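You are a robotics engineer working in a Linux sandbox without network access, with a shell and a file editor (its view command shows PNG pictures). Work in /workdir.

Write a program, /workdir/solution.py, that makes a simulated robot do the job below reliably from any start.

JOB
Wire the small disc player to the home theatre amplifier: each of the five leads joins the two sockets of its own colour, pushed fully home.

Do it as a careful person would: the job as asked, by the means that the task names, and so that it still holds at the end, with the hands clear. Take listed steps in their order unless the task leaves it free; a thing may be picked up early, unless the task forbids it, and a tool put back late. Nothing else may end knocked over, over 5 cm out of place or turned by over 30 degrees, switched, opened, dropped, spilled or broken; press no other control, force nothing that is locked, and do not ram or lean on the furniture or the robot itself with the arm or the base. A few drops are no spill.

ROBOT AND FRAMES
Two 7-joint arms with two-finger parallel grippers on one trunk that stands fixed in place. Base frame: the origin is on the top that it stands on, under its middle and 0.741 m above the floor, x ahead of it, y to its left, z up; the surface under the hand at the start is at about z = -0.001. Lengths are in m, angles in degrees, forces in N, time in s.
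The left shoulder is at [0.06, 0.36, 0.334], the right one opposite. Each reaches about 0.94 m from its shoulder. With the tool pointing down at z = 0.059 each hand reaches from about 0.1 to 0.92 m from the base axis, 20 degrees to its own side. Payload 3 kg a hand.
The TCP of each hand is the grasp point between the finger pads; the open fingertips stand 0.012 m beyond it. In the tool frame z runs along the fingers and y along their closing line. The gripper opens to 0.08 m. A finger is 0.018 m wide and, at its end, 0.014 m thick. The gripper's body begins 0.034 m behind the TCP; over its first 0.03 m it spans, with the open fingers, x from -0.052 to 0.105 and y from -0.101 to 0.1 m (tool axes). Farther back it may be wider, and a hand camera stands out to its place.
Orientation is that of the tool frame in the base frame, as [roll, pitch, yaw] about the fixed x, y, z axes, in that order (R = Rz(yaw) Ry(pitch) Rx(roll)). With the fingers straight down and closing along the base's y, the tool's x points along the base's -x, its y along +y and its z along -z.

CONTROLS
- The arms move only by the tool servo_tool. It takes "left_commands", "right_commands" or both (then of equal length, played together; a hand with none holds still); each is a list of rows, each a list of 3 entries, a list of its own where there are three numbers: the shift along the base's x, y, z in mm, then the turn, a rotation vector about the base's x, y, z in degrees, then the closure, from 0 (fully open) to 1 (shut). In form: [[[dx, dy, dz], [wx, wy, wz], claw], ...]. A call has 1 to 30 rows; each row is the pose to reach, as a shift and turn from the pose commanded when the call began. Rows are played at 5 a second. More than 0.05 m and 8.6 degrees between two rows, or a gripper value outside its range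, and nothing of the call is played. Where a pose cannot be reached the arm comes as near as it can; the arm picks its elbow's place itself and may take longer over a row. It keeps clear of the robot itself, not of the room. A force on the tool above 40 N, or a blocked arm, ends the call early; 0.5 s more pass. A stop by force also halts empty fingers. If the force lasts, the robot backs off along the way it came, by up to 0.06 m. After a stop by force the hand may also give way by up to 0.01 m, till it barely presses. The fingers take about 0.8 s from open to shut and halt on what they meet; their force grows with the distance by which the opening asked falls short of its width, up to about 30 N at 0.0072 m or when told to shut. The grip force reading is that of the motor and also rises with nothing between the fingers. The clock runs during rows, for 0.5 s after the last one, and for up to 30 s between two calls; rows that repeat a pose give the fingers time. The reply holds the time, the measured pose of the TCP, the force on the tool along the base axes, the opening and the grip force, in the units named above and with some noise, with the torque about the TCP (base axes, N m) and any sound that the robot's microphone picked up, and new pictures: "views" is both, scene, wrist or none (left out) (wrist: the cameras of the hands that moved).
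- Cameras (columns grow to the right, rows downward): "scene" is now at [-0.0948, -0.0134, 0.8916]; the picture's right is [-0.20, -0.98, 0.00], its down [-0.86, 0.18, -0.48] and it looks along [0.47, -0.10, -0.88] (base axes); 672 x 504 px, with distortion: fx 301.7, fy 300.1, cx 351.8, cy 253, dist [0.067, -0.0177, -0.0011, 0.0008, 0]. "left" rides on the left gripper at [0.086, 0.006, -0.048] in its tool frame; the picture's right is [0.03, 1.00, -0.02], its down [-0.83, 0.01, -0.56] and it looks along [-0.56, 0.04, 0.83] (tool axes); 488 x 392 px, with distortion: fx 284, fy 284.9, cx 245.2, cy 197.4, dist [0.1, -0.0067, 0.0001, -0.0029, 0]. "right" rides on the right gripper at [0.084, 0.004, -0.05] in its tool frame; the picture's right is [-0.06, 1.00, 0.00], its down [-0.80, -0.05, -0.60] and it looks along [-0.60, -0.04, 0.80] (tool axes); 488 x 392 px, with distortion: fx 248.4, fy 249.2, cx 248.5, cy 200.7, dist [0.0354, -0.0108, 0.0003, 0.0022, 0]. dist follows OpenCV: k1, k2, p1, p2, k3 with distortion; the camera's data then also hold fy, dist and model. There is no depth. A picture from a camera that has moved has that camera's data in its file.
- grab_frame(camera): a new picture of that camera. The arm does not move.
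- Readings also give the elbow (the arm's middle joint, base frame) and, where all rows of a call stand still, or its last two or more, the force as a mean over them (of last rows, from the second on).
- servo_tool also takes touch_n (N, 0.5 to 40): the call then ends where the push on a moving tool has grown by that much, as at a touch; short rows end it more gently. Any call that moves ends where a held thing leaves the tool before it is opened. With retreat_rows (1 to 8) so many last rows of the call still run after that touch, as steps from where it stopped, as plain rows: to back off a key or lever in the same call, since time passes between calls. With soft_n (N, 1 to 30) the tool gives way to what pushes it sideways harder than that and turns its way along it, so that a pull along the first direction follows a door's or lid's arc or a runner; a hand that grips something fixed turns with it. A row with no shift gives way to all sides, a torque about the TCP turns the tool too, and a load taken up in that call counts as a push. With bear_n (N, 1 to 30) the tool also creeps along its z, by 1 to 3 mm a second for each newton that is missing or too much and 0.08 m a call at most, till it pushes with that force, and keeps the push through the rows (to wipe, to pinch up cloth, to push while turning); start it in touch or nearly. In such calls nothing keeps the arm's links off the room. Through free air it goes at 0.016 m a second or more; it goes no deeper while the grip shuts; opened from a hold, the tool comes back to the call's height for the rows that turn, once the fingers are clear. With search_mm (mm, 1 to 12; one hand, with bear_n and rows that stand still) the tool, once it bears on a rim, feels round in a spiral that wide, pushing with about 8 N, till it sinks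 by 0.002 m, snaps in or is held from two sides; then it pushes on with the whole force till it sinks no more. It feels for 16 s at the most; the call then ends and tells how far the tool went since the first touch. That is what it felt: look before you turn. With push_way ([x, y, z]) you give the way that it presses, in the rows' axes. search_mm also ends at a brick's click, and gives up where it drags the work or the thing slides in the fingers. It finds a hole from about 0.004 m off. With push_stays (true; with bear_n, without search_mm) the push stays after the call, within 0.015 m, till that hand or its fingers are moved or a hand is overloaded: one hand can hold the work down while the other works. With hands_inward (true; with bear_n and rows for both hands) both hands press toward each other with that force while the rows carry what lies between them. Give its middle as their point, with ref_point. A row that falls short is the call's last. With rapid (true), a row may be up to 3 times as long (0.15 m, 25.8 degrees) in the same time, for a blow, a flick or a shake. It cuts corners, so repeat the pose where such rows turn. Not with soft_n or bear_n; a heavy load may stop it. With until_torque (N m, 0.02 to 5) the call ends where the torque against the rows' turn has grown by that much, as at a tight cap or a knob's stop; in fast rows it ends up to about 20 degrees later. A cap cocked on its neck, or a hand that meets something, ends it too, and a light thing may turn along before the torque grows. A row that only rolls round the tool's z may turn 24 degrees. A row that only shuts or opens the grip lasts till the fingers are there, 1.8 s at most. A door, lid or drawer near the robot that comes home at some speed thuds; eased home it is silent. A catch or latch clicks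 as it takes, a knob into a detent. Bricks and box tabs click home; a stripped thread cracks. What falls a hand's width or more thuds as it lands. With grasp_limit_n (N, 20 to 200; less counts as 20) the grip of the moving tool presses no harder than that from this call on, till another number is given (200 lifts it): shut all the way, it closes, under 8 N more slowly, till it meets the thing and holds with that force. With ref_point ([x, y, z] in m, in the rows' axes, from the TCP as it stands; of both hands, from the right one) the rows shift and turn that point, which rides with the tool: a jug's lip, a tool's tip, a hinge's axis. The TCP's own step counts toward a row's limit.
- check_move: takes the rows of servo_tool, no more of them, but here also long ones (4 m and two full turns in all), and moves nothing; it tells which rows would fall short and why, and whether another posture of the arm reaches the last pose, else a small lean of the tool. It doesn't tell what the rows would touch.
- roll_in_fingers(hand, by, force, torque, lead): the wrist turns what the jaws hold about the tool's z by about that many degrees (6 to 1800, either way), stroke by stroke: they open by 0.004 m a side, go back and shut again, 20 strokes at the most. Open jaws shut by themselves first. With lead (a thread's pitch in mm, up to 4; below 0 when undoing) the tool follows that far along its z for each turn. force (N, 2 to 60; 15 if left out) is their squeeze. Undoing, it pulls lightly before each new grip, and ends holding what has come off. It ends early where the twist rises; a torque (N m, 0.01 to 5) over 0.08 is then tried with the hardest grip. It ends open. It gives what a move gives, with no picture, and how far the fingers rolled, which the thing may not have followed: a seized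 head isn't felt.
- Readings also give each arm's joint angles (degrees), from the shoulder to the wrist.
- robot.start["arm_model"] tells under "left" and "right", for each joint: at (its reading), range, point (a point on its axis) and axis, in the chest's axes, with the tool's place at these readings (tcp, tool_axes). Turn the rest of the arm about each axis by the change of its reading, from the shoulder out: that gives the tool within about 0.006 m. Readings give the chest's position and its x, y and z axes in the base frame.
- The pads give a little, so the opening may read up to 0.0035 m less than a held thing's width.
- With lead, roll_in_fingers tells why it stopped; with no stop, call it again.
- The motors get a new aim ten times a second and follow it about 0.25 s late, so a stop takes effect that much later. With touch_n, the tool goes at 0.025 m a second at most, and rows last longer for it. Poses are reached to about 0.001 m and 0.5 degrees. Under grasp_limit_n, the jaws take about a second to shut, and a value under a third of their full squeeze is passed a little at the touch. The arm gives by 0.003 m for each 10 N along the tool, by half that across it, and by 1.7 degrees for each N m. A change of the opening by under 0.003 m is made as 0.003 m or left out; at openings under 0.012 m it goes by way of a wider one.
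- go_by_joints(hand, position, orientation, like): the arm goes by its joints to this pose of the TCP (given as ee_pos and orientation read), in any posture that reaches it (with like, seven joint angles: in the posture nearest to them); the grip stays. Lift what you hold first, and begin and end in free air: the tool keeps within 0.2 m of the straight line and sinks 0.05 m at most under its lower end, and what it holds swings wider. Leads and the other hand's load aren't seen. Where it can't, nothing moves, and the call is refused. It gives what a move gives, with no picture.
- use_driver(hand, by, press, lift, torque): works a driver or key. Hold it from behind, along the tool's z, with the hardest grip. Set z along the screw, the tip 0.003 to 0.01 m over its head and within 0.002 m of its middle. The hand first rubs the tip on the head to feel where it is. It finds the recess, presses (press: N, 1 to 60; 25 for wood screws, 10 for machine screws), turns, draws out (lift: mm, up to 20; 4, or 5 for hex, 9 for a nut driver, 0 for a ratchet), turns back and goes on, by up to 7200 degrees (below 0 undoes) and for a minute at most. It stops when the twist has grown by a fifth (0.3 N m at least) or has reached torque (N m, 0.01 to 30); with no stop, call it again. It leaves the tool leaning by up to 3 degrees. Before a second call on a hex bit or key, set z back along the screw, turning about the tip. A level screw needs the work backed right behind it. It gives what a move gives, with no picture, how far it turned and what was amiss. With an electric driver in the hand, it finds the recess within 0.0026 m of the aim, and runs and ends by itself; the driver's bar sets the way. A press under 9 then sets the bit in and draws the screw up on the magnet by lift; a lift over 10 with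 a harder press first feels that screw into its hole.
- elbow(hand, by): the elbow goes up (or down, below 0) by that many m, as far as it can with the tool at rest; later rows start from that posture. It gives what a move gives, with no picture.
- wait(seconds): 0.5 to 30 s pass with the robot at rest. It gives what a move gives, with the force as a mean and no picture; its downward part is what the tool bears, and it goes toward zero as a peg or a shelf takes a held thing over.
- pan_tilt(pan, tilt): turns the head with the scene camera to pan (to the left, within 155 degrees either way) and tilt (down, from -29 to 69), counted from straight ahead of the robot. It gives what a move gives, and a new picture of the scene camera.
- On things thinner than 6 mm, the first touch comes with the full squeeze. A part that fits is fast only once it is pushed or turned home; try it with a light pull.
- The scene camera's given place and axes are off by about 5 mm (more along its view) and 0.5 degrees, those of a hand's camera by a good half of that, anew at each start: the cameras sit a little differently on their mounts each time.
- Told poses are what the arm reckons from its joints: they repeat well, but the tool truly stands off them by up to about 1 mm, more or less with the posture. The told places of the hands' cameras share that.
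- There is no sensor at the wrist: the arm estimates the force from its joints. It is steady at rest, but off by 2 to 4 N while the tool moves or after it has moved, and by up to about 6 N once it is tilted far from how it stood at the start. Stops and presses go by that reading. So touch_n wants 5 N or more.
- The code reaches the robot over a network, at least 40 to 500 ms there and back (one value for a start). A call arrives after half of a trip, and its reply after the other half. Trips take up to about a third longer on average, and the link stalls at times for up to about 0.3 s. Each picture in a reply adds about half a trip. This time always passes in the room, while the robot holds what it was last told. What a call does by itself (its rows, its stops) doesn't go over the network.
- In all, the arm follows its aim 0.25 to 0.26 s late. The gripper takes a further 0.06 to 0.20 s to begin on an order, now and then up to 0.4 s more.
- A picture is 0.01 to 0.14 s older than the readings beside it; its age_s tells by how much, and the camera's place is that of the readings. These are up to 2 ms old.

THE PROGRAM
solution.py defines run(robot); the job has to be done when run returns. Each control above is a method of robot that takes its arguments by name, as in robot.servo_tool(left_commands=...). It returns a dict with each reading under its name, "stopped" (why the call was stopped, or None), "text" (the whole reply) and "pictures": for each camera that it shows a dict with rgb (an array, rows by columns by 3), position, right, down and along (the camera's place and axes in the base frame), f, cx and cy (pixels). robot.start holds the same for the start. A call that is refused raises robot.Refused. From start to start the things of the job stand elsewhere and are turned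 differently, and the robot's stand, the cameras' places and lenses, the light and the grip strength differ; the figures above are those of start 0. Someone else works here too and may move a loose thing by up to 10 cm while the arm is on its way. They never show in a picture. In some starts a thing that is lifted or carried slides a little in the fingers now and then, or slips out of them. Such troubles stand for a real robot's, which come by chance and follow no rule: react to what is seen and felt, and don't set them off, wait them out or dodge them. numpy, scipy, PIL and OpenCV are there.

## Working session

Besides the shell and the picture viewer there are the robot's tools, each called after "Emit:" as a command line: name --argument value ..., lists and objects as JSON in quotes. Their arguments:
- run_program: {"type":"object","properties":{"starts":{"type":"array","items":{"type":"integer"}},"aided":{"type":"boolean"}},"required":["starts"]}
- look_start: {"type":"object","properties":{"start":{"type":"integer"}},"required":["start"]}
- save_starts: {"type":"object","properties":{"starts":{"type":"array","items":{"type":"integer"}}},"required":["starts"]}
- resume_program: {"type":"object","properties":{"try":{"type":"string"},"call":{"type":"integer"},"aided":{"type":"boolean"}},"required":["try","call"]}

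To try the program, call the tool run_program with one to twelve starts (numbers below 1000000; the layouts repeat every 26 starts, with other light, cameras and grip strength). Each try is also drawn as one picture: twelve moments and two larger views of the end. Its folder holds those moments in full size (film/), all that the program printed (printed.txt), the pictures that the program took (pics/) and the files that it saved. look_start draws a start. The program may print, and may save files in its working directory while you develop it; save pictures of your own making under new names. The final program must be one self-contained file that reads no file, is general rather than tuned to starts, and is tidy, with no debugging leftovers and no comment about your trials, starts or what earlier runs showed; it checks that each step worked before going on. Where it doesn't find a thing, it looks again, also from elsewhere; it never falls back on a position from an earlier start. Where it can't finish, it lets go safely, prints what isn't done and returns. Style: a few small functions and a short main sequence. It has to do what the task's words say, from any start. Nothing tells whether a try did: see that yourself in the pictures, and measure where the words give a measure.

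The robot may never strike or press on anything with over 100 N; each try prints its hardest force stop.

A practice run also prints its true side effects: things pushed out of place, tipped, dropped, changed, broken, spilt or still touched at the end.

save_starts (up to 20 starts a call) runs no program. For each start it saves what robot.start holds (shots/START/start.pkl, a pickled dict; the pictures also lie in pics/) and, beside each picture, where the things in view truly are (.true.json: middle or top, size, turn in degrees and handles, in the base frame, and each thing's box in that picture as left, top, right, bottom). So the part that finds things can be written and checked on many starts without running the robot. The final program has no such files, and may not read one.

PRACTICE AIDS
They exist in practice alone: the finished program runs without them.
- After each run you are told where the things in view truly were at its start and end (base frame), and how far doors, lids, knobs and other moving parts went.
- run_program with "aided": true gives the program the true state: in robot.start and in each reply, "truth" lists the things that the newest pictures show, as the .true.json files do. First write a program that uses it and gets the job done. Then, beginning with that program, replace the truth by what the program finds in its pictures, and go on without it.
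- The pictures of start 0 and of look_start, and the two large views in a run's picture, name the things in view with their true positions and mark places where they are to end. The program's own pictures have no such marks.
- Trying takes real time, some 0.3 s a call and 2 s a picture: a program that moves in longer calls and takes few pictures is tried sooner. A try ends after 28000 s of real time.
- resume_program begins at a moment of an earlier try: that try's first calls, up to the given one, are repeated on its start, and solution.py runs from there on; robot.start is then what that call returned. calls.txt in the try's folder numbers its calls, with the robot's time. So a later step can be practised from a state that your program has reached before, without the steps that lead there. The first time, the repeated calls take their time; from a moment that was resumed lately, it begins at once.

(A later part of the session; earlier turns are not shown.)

Emit:
run_program --starts '[130,131,132,133,134,135,136,137,138,139,143,151]'

```text
start 130: the program ran to its end; ended at 1596 s after 867 calls; force stops 0; side effects: none; picture: runs/046_start130/film.png
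truly, at the start (base frame, m): green signal lead middle [0.305, 0.131, 0.002]; green signal plug middle [0.406, 0.216, 0.004], turned 117.0 degrees; green signal plug middle [0.432, 0.165, 0.004], turned 115.0 degrees; white signal lead middle [0.247, 0.046, 0.002]; white signal plug middle [0.364, 0.101, 0.004], turned 101.0 degrees; white signal plug middle [0.378, 0.057, 0.005], turned 107.0 degrees; yellow signal lead middle [0.289, 0.02, 0.002]; yellow signal plug middle [0.429, 0.016, 0.004], turned 76.0 degrees; yellow signal plug middle [0.398, -0.038, 0.004], turned 81.0 degrees; red signal lead middle [0.298, -0.092, 0.001]; red signal plug middle [0.434, -0.105, 0.004], turned 72.0 degrees; red signal plug middle [0.399, -0.177, 0.004], turned 74.0 degrees; blue signal lead middle [0.294, -0.355, 0.001]; blue signal plug middle [0.367, -0.275, 0.004], turned 95.0 degrees; blue signal plug middle [0.434, -0.303, 0.004], turned 120.0 degrees; small disc player middle [0.585, 0.094, 0.032], turned -92.0 degrees
truly, at the end (base frame, m): green signal lead middle [0.383, -0.056, 0.022]; green signal plug middle [0.489, 0.096, 0.038], turned 89.0 degrees; green signal plug middle [0.472, -0.22, 0.038], turned 85.0 degrees; white signal lead middle [0.408, 0.024, 0.02]; white signal plug middle [0.491, 0.172, 0.038], turned 88.0 degrees; white signal plug middle [0.478, -0.145, 0.038], turned -95.0 degrees; yellow signal lead middle [0.364, -0.073, 0.014]; yellow signal plug middle [0.487, 0.021, 0.038], turned 89.0 degrees; yellow signal plug middle [0.475, -0.183, 0.038], turned 85.0 degrees; red signal lead middle [0.373, 0.018, 0.018]; red signal plug middle [0.49, 0.134, 0.038], turned 89.0 degrees; red signal plug middle [0.481, -0.108, 0.038], turned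 85.0 degrees; blue signal lead middle [0.382, -0.097, 0.022]; blue signal plug middle [0.488, 0.059, 0.038], turned 89.0 degrees; blue signal plug middle [0.47, -0.258, 0.038], turned 85.0 degrees; home theatre amplifier middle [0.575, -0.19, 0.046], turned -94.0 degrees
All ten plugs are home.

start 131: the program ran to its end; ended at 1070 s after 671 calls; force stops 1, the hardest at 64 N; side effects: none; picture: runs/046_start131/film.png
truly, at the start (base frame, m): green signal lead middle [0.333, 0.255, -0.006]; green signal plug middle [0.47, 0.243, -0.003], turned 83.0 degrees; green signal plug middle [0.447, 0.217, -0.003], turned 82.0 degrees; white signal lead middle [0.245, 0.099, -0.005]; white signal plug middle [0.4, 0.136, -0.003], turned 86.0 degrees; white signal plug middle [0.336, 0.016, -0.003], turned 87.0 degrees; yellow signal lead middle [0.309, 0.03, -0.006]; yellow signal plug middle [0.441, 0.026, -0.003], turned 76.0 degrees; yellow signal plug middle [0.427, -0.03, -0.003], turned 76.0 degrees; red signal lead middle [0.242, -0.131, -0.006]; red signal plug middle [0.319, -0.033, -0.003], turned 110.0 degrees; red signal plug middle [0.386, -0.116, -0.003], turned 98.0 degrees; blue signal lead middle [0.266, -0.315, -0.006]; blue signal plug middle [0.342, -0.245, -0.003], turned 107.0 degrees; blue signal plug middle [0.394, -0.245, -0.003], turned 143.0 degrees; home theatre amplifier middle [0.549, -0.161, 0.04], turned -102.0 degrees
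truly, at the end (base frame, m): green signal lead middle [0.377, -0.018, 0.015]; green signal plug middle [0.498, 0.127, 0.032], turned 82.0 degrees; green signal plug middle [0.45, -0.188, 0.032], turned 81.0 degrees; white signal lead middle [0.392, 0.063, 0.01]; white signal plug middle [0.509, 0.203, 0.032], turned 82.0 degrees; white signal plug middle [0.462, -0.112, 0.032], turned 81.0 degrees; yellow signal lead middle [0.393, -0.047, 0.03]; yellow signal plug middle [0.486, 0.051, 0.032], turned 82.0 degrees; yellow signal plug middle [0.456, -0.15, 0.032], turned 82.0 degrees; red signal lead middle [0.376, 0.06, 0.008]; red signal plug middle [0.503, 0.165, 0.032], turned 82.0 degrees; red signal plug middle [0.467, -0.074, 0.032], turned 81.0 degrees; blue signal lead middle [0.372, -0.053, 0.013]; blue signal plug middle [0.492, 0.089, 0.032], turned 82.0 degrees; blue signal plug middle [0.445, -0.226, 0.032], turned 81.0 degrees; home theatre amplifier middle [0.557, -0.165, 0.04], turned -99.0 degrees
All ten plugs are home.

start 132: the program ran to its end; ended at 1250 s after 704 calls; force stops 0; side effects: none; picture: runs/046_start132/film.png
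truly, at the start (base frame, m): green signal lead middle [0.125, -0.047, -0.001]; green signal plug middle [0.158, 0.114, 0.002], turned 147.0 degrees; green signal plug middle [0.242, -0.028, 0.002], turned 178.0 degrees; white signal lead middle [0.233, -0.229, 0.0]; white signal plug middle [0.272, -0.102, 0.002], turned 153.0 degrees; white signal plug middle [0.318, -0.13, 0.002], turned 149.0 degrees; yellow signal lead middle [0.268, -0.165, -0.001]; yellow signal plug middle [0.381, -0.098, 0.002], turned 107.0 degrees; yellow signal plug middle [0.4, -0.153, 0.002], turned 109.0 degrees; red signal lead middle [0.363, -0.353, -0.001]; red signal plug middle [0.394, -0.236, 0.002], turned 163.0 degrees; red signal plug middle [0.425, -0.231, 0.002], turned 161.0 degrees; blue signal lead middle [0.402, -0.427, -0.001]; blue signal plug middle [0.474, -0.324, 0.002], turned 127.0 degrees; blue signal plug middle [0.499, -0.337, 0.002], turned 145.0 degrees; small disc player middle [0.437, 0.093, 0.029], turned -62.0 degrees
truly, at the end (base frame, m): green signal lead middle [0.383, -0.14, 0.02]; green signal plug middle [0.374, 0.049, 0.036], turned 121.0 degrees; green signal plug middle [0.544, -0.25, 0.036], turned 120.0 degrees; white signal lead middle [0.368, -0.08, 0.025]; white signal plug middle [0.336, 0.114, 0.036], turned -59.0 degrees; white signal plug middle [0.506, -0.185, 0.036], turned 120.0 degrees; yellow signal lead middle [0.371, -0.157, 0.012]; yellow signal plug middle [0.412, -0.016, 0.036], turned 120.0 degrees; yellow signal plug middle [0.525, -0.218, 0.036], turned 120.0 degrees; red signal lead middle [0.326, -0.087, 0.015]; red signal plug middle [0.355, 0.082, 0.036], turned 121.0 degrees; red signal plug middle [0.487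, -0.152, 0.036], turned 120.0 degrees; blue signal lead middle [0.402, -0.178, 0.021]; blue signal plug middle [0.393, 0.017, 0.036], turned 121.0 degrees; blue signal plug middle [0.563, -0.283, 0.036], turned 120.0 degrees; home theatre amplifier middle [0.612, -0.167, 0.044], turned -60.0 degrees
All ten plugs are home.

start 133: the program ran to its end; ended at 1130 s after 713 calls; force stops 0; side effects: none; picture: runs/046_start133/film.png
truly, at the start (base frame, m): green signal lead middle [0.204, -0.106, -0.003]; green signal plug middle [0.209, 0.017, -0.002], turned 177.0 degrees; green signal plug middle [0.255, 0.016, -0.002], turned 149.0 degrees; white signal lead middle [0.231, -0.128, -0.003]; white signal plug middle [0.321, -0.026, -0.002], turned 124.0 degrees; white signal plug middle [0.35, -0.076, -0.002], turned 121.0 degrees; yellow signal lead middle [0.319, -0.268, -0.004]; yellow signal plug middle [0.364, -0.143, -0.002], turned 148.0 degrees; yellow signal plug middle [0.414, -0.174, -0.002], turned 148.0 degrees; red signal lead middle [0.347, -0.286, 0.0]; red signal plug middle [0.487, -0.208, -0.002], turned 105.0 degrees; red signal plug middle [0.454, -0.332, -0.002], turned 104.0 degrees; blue signal lead middle [0.425, -0.396, -0.005]; blue signal plug middle [0.555, -0.36, -0.002], turned 108.0 degrees; blue signal plug middle [0.549, -0.394, -0.002], turned 99.0 degrees; small disc player middle [0.434, 0.074, 0.027], turned -56.0 degrees
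truly, at the end (base frame, m): green signal lead middle [0.387, -0.165, 0.014]; green signal plug middle [0.361, 0.024, 0.033], turned 125.0 degrees; green signal plug middle [0.551, -0.26, 0.033], turned -56.0 degrees; white signal lead middle [0.338, -0.102, 0.012]; white signal plug middle [0.317, 0.089, 0.033], turned 125.0 degrees; white signal plug middle [0.504, -0.197, 0.033], turned 126.0 degrees; yellow signal lead middle [0.373, -0.19, 0.007]; yellow signal plug middle [0.405, -0.041, 0.033], turned 125.0 degrees; yellow signal plug middle [0.527, -0.228, 0.033], turned 126.0 degrees; red signal lead middle [0.323, -0.118, 0.013]; red signal plug middle [0.339, 0.057, 0.033], turned 125.0 degrees; red signal plug middle [0.481, -0.165, 0.033], turned 126.0 degrees; blue signal lead middle [0.403, -0.199, 0.015]; blue signal plug middle [0.383, -0.008, 0.034], turned 124.0 degrees; blue signal plug middle [0.574, -0.292, 0.033], turned 126.0 degrees; home theatre amplifier middle [0.612, -0.167, 0.041], turned -54.0 degrees
All ten plugs are home.

start 134: the program ran to its end; ended at 2113 s after 1175 calls; force stops 0; side effects: none; picture: runs/046_start134/film.png
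truly, at the start (base frame, m): green signal lead middle [0.152, -0.04, 0.0]; green signal plug middle [0.185, 0.088, 0.003], turned 153.0 degrees; green signal plug middle [0.237, 0.062, 0.003], turned 153.0 degrees; white signal lead middle [0.196, -0.06, 0.002]; white signal plug middle [0.316, -0.015, 0.003], turned 75.0 degrees; white signal plug middle [0.329, -0.082, 0.003], turned 104.0 degrees; yellow signal lead middle [0.321, -0.282, 0.001]; yellow signal plug middle [0.347, -0.166, 0.003], turned 139.0 degrees; yellow signal plug middle [0.449, -0.201, 0.003], turned 123.0 degrees; red signal lead middle [0.354, -0.251, 0.0]; red signal plug middle [0.427, -0.133, 0.003], turned 130.0 degrees; red signal plug middle [0.482, -0.208, 0.003], turned 125.0 degrees; blue signal lead middle [0.43, -0.382, 0.0]; blue signal plug middle [0.507, -0.271, 0.003], turned 129.0 degrees; blue signal plug middle [0.544, -0.322, 0.003], turned 142.0 degrees; home theatre amplifier middle [0.627, -0.149, 0.045], turned -55.0 degrees
truly, at the end (base frame, m): green signal lead middle [0.402, -0.14, 0.022]; green signal plug middle [0.389, 0.054, 0.038], turned 122.0 degrees; green signal plug middle [0.564, -0.233, 0.038], turned 122.0 degrees; white signal lead middle [0.361, -0.069, 0.019]; white signal plug middle [0.349, 0.119, 0.038], turned 122.0 degrees; white signal plug middle [0.523, -0.17, 0.038], turned 123.0 degrees; yellow signal lead middle [0.39, -0.169, 0.013]; yellow signal plug middle [0.429, -0.01, 0.038], turned 122.0 degrees; yellow signal plug middle [0.544, -0.202, 0.038], turned 123.0 degrees; red signal lead middle [0.365, -0.047, 0.03]; red signal plug middle [0.369, 0.086, 0.038], turned -36.0 degrees; red signal plug middle [0.502, -0.138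, 0.038], turned 122.0 degrees; blue signal lead middle [0.421, -0.17, 0.02]; blue signal plug middle [0.409, 0.022, 0.038], turned 122.0 degrees; blue signal plug middle [0.585, -0.265, 0.038], turned 122.0 degrees; home theatre amplifier middle [0.629, -0.147, 0.045], turned -57.0 degrees
All ten plugs are home.

start 135: the program ran to its end; ended at 1456 s after 877 calls; force stops 0; side effects: none; picture: runs/046_start135/film.png
truly, at the start (base frame, m): green signal lead middle [0.281, 0.223, -0.005]; green signal plug middle [0.412, 0.181, -0.002], turned 69.0 degrees; green signal plug middle [0.349, 0.109, -0.002], turned 36.0 degrees; white signal lead middle [0.152, 0.0, -0.003]; white signal plug middle [0.275, 0.074, -0.002], turned 116.0 degrees; white signal plug middle [0.261, 0.031, -0.002], turned 124.0 degrees; yellow signal lead middle [0.228, -0.052, -0.004]; yellow signal plug middle [0.375, -0.035, -0.002], turned 59.0 degrees; yellow signal plug middle [0.313, -0.163, -0.002], turned 65.0 degrees; red signal lead middle [0.293, -0.173, -0.004]; red signal plug middle [0.436, -0.171, -0.002], turned 67.0 degrees; red signal plug middle [0.392, -0.202, -0.002], turned 101.0 degrees; blue signal lead middle [0.269, -0.284, -0.004]; blue signal plug middle [0.412, -0.292, -0.002], turned 117.0 degrees; blue signal plug middle [0.364, -0.301, -0.002], turned 91.0 degrees; home theatre amplifier middle [0.562, -0.192, 0.04], turned -88.0 degrees
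truly, at the end (base frame, m): green signal lead middle [0.398, -0.046, 0.018]; green signal plug middle [0.483, 0.138, 0.033], turned 88.0 degrees; green signal plug middle [0.461, -0.233, 0.033], turned 91.0 degrees; white signal lead middle [0.404, 0.029, 0.016]; white signal plug middle [0.485, 0.215, 0.033], turned 89.0 degrees; white signal plug middle [0.459, -0.157, 0.033], turned 91.0 degrees; yellow signal lead middle [0.362, -0.064, 0.007]; yellow signal plug middle [0.479, 0.062, 0.033], turned 88.0 degrees; yellow signal plug middle [0.46, -0.195, 0.033], turned 91.0 degrees; red signal lead middle [0.372, 0.024, 0.018]; red signal plug middle [0.484, 0.177, 0.033], turned -92.0 degrees; red signal plug middle [0.458, -0.118, 0.033], turned 91.0 degrees; blue signal lead middle [0.401, -0.082, 0.028]; blue signal plug middle [0.463, -0.272, 0.033], turned 91.0 degrees; blue signal plug middle [0.481, 0.1, 0.033], turned 88.0 degrees; home theatre amplifier middle [0.562, -0.192, 0.04], turned -88.0 degrees
All ten plugs are home.

start 136: the program ran to its end; ended at 1444 s after 846 calls; force stops 0; side effects: none; picture: runs/046_start136/film.png
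truly, at the start (base frame, m): green signal lead middle [0.24, 0.237, 0.003]; green signal plug middle [0.351, 0.31, 0.006], turned 111.0 degrees; green signal plug middle [0.372, 0.256, 0.006], turned 111.0 degrees; white signal lead middle [0.182, 0.144, 0.004]; white signal plug middle [0.288, 0.155, 0.006], turned 49.0 degrees; white signal plug middle [0.318, 0.083, 0.006], turned 73.0 degrees; yellow signal lead middle [0.276, 0.007, 0.002]; yellow signal plug middle [0.426, 0.044, 0.006], turned 70.0 degrees; yellow signal plug middle [0.372, -0.044, 0.006], turned 103.0 degrees; red signal lead middle [0.278, -0.128, 0.002]; red signal plug middle [0.412, -0.103, 0.006], turned 119.0 degrees; red signal plug middle [0.398, -0.14, 0.006], turned 96.0 degrees; blue signal lead middle [0.243, -0.191, 0.004]; blue signal plug middle [0.4, -0.184, 0.006], turned 60.0 degrees; blue signal plug middle [0.318, -0.277, 0.006], turned 104.0 degrees; small disc player middle [0.54, 0.169, 0.035], turned -88.0 degrees
truly, at the end (base frame, m): green signal lead middle [0.359, -0.001, 0.029]; green signal plug middle [0.448, 0.168, 0.042], turned 92.0 degrees; green signal plug middle [0.457, -0.166, 0.042], turned 91.0 degrees; white signal lead middle [0.367, 0.079, 0.017]; white signal plug middle [0.444, 0.248, 0.042], turned 92.0 degrees; white signal plug middle [0.455, -0.086, 0.042], turned 91.0 degrees; yellow signal lead middle [0.343, -0.022, 0.018]; yellow signal plug middle [0.45, 0.089, 0.042], turned -88.0 degrees; yellow signal plug middle [0.456, -0.126, 0.042], turned 92.0 degrees; red signal lead middle [0.346, 0.064, 0.029]; red signal plug middle [0.446, 0.208, 0.042], turned 92.0 degrees; red signal plug middle [0.453, -0.047, 0.042], turned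 92.0 degrees; blue signal lead middle [0.384, -0.037, 0.035]; blue signal plug middle [0.459, -0.206, 0.042], turned -88.0 degrees; blue signal plug middle [0.449, 0.128, 0.042], turned -88.0 degrees; home theatre amplifier middle [0.562, -0.123, 0.05], turned -88.0 degrees
All ten plugs are home.

start 137: the program ran to its end; ended at 1509 s after 931 calls; force stops 0; side effects: none; picture: runs/046_start137/film.png
truly, at the start (base frame, m): green signal lead middle [0.229, 0.121, -0.005]; green signal plug middle [0.334, 0.179, -0.003], turned 85.0 degrees; green signal plug middle [0.363, 0.145, -0.003], turned 128.0 degrees; white signal lead middle [0.276, 0.069, -0.006]; white signal plug middle [0.407, 0.093, -0.003], turned 88.0 degrees; white signal plug middle [0.405, 0.035, -0.003], turned 88.0 degrees; yellow signal lead middle [0.26, -0.105, -0.005]; yellow signal plug middle [0.365, -0.024, -0.003], turned 114.0 degrees; yellow signal plug middle [0.389, -0.076, -0.003], turned 115.0 degrees; red signal lead middle [0.285, -0.189, -0.003]; red signal plug middle [0.38, -0.177, -0.003], turned 68.0 degrees; red signal plug middle [0.434, -0.19, -0.003], turned 116.0 degrees; blue signal lead middle [0.289, -0.252, -0.004]; blue signal plug middle [0.41, -0.251, -0.003], turned 92.0 degrees; blue signal plug middle [0.421, -0.297, -0.003], turned 75.0 degrees; small disc player middle [0.582, 0.091, 0.026], turned -90.0 degrees
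truly, at the end (base frame, m): green signal lead middle [0.384, -0.063, 0.015]; green signal plug middle [0.488, 0.093, 0.033], turned 89.0 degrees; green signal plug middle [0.479, -0.219, 0.032], turned 88.0 degrees; white signal lead middle [0.388, 0.019, 0.011]; white signal plug middle [0.489, 0.172, 0.033], turned 89.0 degrees; white signal plug middle [0.482, -0.141, 0.033], turned 88.0 degrees; yellow signal lead middle [0.365, -0.075, 0.008]; yellow signal plug middle [0.486, 0.015, 0.032], turned 89.0 degrees; yellow signal plug middle [0.48, -0.18, 0.033], turned 88.0 degrees; red signal lead middle [0.399, -0.001, 0.02]; red signal plug middle [0.483, -0.102, 0.033], turned -91.0 degrees; red signal plug middle [0.488, 0.133, 0.032], turned -91.0 degrees; blue signal lead middle [0.397, -0.099, 0.023]; blue signal plug middle [0.478, -0.259, 0.032], turned -92.0 degrees; blue signal plug middle [0.487, 0.054, 0.033], turned -94.0 degrees; home theatre amplifier middle [0.585, -0.184, 0.04], turned -92.0 degrees
All ten plugs are home.

start 138: the program ran to its end; ended at 1257 s after 781 calls; force stops 0; side effects: none; picture: runs/046_start138/film.png
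truly, at the start (base frame, m): green signal lead middle [0.275, 0.373, -0.001]; green signal plug middle [0.397, 0.278, 0.003], turned 41.0 degrees; green signal plug middle [0.333, 0.297, 0.003], turned 70.0 degrees; white signal lead middle [0.248, 0.171, -0.001]; white signal plug middle [0.378, 0.141, 0.003], turned 64.0 degrees; white signal plug middle [0.353, 0.089, 0.003], turned 64.0 degrees; yellow signal lead middle [0.255, 0.021, -0.001]; yellow signal plug middle [0.386, 0.056, 0.003], turned 106.0 degrees; yellow signal plug middle [0.383, -0.009, 0.003], turned 80.0 degrees; red signal lead middle [0.219, -0.156, -0.001]; red signal plug middle [0.323, -0.114, 0.003], turned 105.0 degrees; red signal plug middle [0.368, -0.168, 0.003], turned 80.0 degrees; blue signal lead middle [0.283, -0.209, -0.001]; blue signal plug middle [0.412, -0.211, 0.003], turned 74.0 degrees; blue signal plug middle [0.407, -0.245, 0.003], turned 60.0 degrees; small disc player middle [0.524, 0.194, 0.032], turned -89.0 degrees
truly, at the end (base frame, m): green signal lead middle [0.361, 0.01, 0.023]; green signal plug middle [0.44, 0.194, 0.039], turned 91.0 degrees; green signal plug middle [0.441, -0.171, 0.039], turned 90.0 degrees; white signal lead middle [0.362, 0.09, 0.019]; white signal plug middle [0.439, 0.273, 0.039], turned 91.0 degrees; white signal plug middle [0.44, -0.092, 0.039], turned 90.0 degrees; yellow signal lead middle [0.329, -0.011, 0.013]; yellow signal plug middle [0.44, 0.114, 0.039], turned 91.0 degrees; yellow signal plug middle [0.441, -0.132, 0.039], turned 90.0 degrees; red signal lead middle [0.334, 0.091, 0.015]; red signal plug middle [0.44, 0.234, 0.039], turned 91.0 degrees; red signal plug middle [0.44, -0.052, 0.039], turned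 90.0 degrees; blue signal lead middle [0.36, -0.028, 0.025]; blue signal plug middle [0.439, 0.154, 0.039], turned 91.0 degrees; blue signal plug middle [0.441, -0.211, 0.039], turned 90.0 degrees; home theatre amplifier middle [0.547, -0.131, 0.047], turned -90.0 degrees
All ten plugs are home.

start 139: the program ran to its end; ended at 1712 s after 971 calls; force stops 0; side effects: none; picture: runs/046_start139/film.png
truly, at the start (base frame, m): green signal lead middle [0.328, 0.275, 0.001]; green signal plug middle [0.459, 0.258, 0.004], turned 70.0 degrees; green signal plug middle [0.439, 0.204, 0.004], turned 70.0 degrees; white signal lead middle [0.307, 0.09, 0.001]; white signal plug middle [0.423, 0.11, 0.004], turned 86.0 degrees; white signal plug middle [0.442, 0.094, 0.004], turned 113.0 degrees; yellow signal lead middle [0.28, -0.05, 0.002]; yellow signal plug middle [0.389, 0.025, 0.004], turned 112.0 degrees; yellow signal plug middle [0.409, -0.029, 0.004], turned 114.0 degrees; red signal lead middle [0.235, -0.125, 0.003]; red signal plug middle [0.362, -0.146, 0.004], turned 70.0 degrees; red signal plug middle [0.354, -0.182, 0.004], turned 71.0 degrees; blue signal lead middle [0.214, -0.161, 0.002]; blue signal plug middle [0.325, -0.239, 0.004], turned 48.0 degrees; blue signal plug middle [0.287, -0.261, 0.004], turned 55.0 degrees; small disc player middle [0.596, 0.119, 0.032], turned -107.0 degrees
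truly, at the end (base frame, m): green signal lead middle [0.385, -0.03, 0.023]; green signal plug middle [0.509, 0.128, 0.038], turned 80.0 degrees; green signal plug middle [0.416, -0.224, 0.038], turned 77.0 degrees; white signal lead middle [0.404, 0.042, 0.018]; white signal plug middle [0.432, -0.15, 0.038], turned 77.0 degrees; yellow signal lead middle [0.361, -0.064, 0.015]; yellow signal plug middle [0.495, 0.055, 0.038], turned 80.0 degrees; yellow signal plug middle [0.424, -0.187, 0.038], turned -102.0 degrees; red signal lead middle [0.416, 0.026, 0.019]; red signal plug middle [0.439, -0.114, 0.038], turned 76.0 degrees; red signal plug middle [0.516, 0.165, 0.038], turned -100.0 degrees; blue signal lead middle [0.388, -0.065, 0.024]; blue signal plug middle [0.408, -0.26, 0.038], turned -103.0 degrees; blue signal plug middle [0.502, 0.092, 0.038], turned -100.0 degrees; home theatre amplifier middle [0.521, -0.208, 0.046], turned -102.0 degrees; small disc player middle [0.607, 0.111, 0.032], turned -100.0 degrees
All ten plugs are home.

start 143: the program ran to its end; ended at 1463 s after 848 calls; force stops 1, the hardest at 40 N; side effects: none; picture: runs/046_start143/film.png
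truly, at the start (base frame, m): green signal lead middle [0.214, 0.159, -0.004]; green signal plug middle [0.302, 0.26, -0.001], turned 139.0 degrees; green signal plug middle [0.333, 0.191, -0.001], turned 154.0 degrees; white signal lead middle [0.266, 0.097, -0.004]; white signal plug middle [0.374, 0.157, -0.001], turned 106.0 degrees; white signal plug middle [0.409, 0.084, -0.001], turned 85.0 degrees; yellow signal lead middle [0.3, -0.046, -0.004]; yellow signal plug middle [0.384, 0.001, 0.0], turned 83.0 degrees; yellow signal plug middle [0.425, 0.025, -0.001], turned 140.0 degrees; red signal lead middle [0.337, -0.146, -0.003]; red signal plug middle [0.461, -0.066, -0.001], turned 114.0 degrees; red signal plug middle [0.458, -0.152, -0.001], turned 113.0 degrees; blue signal lead middle [0.322, -0.229, -0.003]; blue signal plug middle [0.456, -0.216, -0.001], turned 133.0 degrees; blue signal plug middle [0.418, -0.223, 0.0], turned 119.0 degrees; small disc player middle [0.535, 0.173, 0.028], turned -78.0 degrees
truly, at the end (base frame, m): green signal lead middle [0.388, -0.023, 0.015]; green signal plug middle [0.445, 0.155, 0.034], turned 101.0 degrees; green signal plug middle [0.504, -0.178, 0.034], turned 101.0 degrees; white signal lead middle [0.373, 0.05, 0.012]; white signal plug middle [0.43, 0.231, 0.034], turned 101.0 degrees; white signal plug middle [0.488, -0.102, 0.034], turned 101.0 degrees; yellow signal lead middle [0.388, -0.042, 0.011]; yellow signal plug middle [0.459, 0.079, 0.034], turned -79.0 degrees; yellow signal plug middle [0.496, -0.14, 0.034], turned -79.0 degrees; red signal lead middle [0.372, 0.03, 0.02]; red signal plug middle [0.437, 0.193, 0.034], turned 101.0 degrees; red signal plug middle [0.481, -0.064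, 0.034], turned 99.0 degrees; blue signal lead middle [0.398, -0.061, 0.015]; blue signal plug middle [0.452, 0.117, 0.034], turned 101.0 degrees; blue signal plug middle [0.511, -0.216, 0.034], turned 101.0 degrees; home theatre amplifier middle [0.597, -0.12, 0.042], turned -79.0 degrees
All ten plugs are home.

start 151: the program ran to its end; ended at 1406 s after 753 calls; force stops 0; side effects: none; picture: runs/046_start151/film.png
truly, at the start (base frame, m): green signal lead middle [0.166, 0.132, -0.007]; green signal plug middle [0.26, 0.163, -0.004], turned 68.0 degrees; green signal plug middle [0.316, 0.108, -0.004], turned 102.0 degrees; white signal lead middle [0.251, -0.004, -0.005]; white signal plug middle [0.357, 0.088, -0.004], turned 124.0 degrees; white signal plug middle [0.366, 0.035, -0.004], turned 114.0 degrees; yellow signal lead middle [0.304, -0.074, -0.007]; yellow signal plug middle [0.426, -0.024, -0.004], turned 100.0 degrees; yellow signal plug middle [0.436, -0.082, -0.004], turned 100.0 degrees; red signal lead middle [0.327, -0.16, -0.007]; red signal plug middle [0.464, -0.147, -0.004], turned 128.0 degrees; red signal plug middle [0.42, -0.142, -0.004], turned 130.0 degrees; blue signal lead middle [0.321, -0.304, -0.007]; blue signal plug middle [0.416, -0.299, -0.004], turned 81.0 degrees; blue signal plug middle [0.472, -0.329, -0.004], turned 88.0 degrees; small disc player middle [0.555, 0.089, 0.024], turned -79.0 degrees
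truly, at the end (base frame, m): green signal lead middle [0.418, -0.11, 0.012]; green signal plug middle [0.478, 0.073, 0.031], turned 101.0 degrees; green signal plug middle [0.518, -0.274, 0.031], turned 105.0 degrees; white signal lead middle [0.41, -0.043, 0.019]; white signal plug middle [0.463, 0.148, 0.031], turned -78.0 degrees; white signal plug middle [0.497, -0.2, 0.031], turned 105.0 degrees; yellow signal lead middle [0.403, -0.126, 0.012]; yellow signal plug middle [0.492, -0.003, 0.031], turned 101.0 degrees; yellow signal plug middle [0.508, -0.237, 0.031], turned 105.0 degrees; red signal lead middle [0.38, -0.021, 0.011]; red signal plug middle [0.47, 0.111, 0.031], turned 101.0 degrees; red signal plug middle [0.487, -0.163, 0.031], turned 106.0 degrees; blue signal lead middle [0.429, -0.145, 0.014]; blue signal plug middle [0.485, 0.035, 0.031], turned 101.0 degrees; blue signal plug middle [0.529, -0.311, 0.031], turned 105.0 degrees; home theatre amplifier middle [0.607, -0.209, 0.038], turned -74.0 degrees
All ten plugs are home.
```

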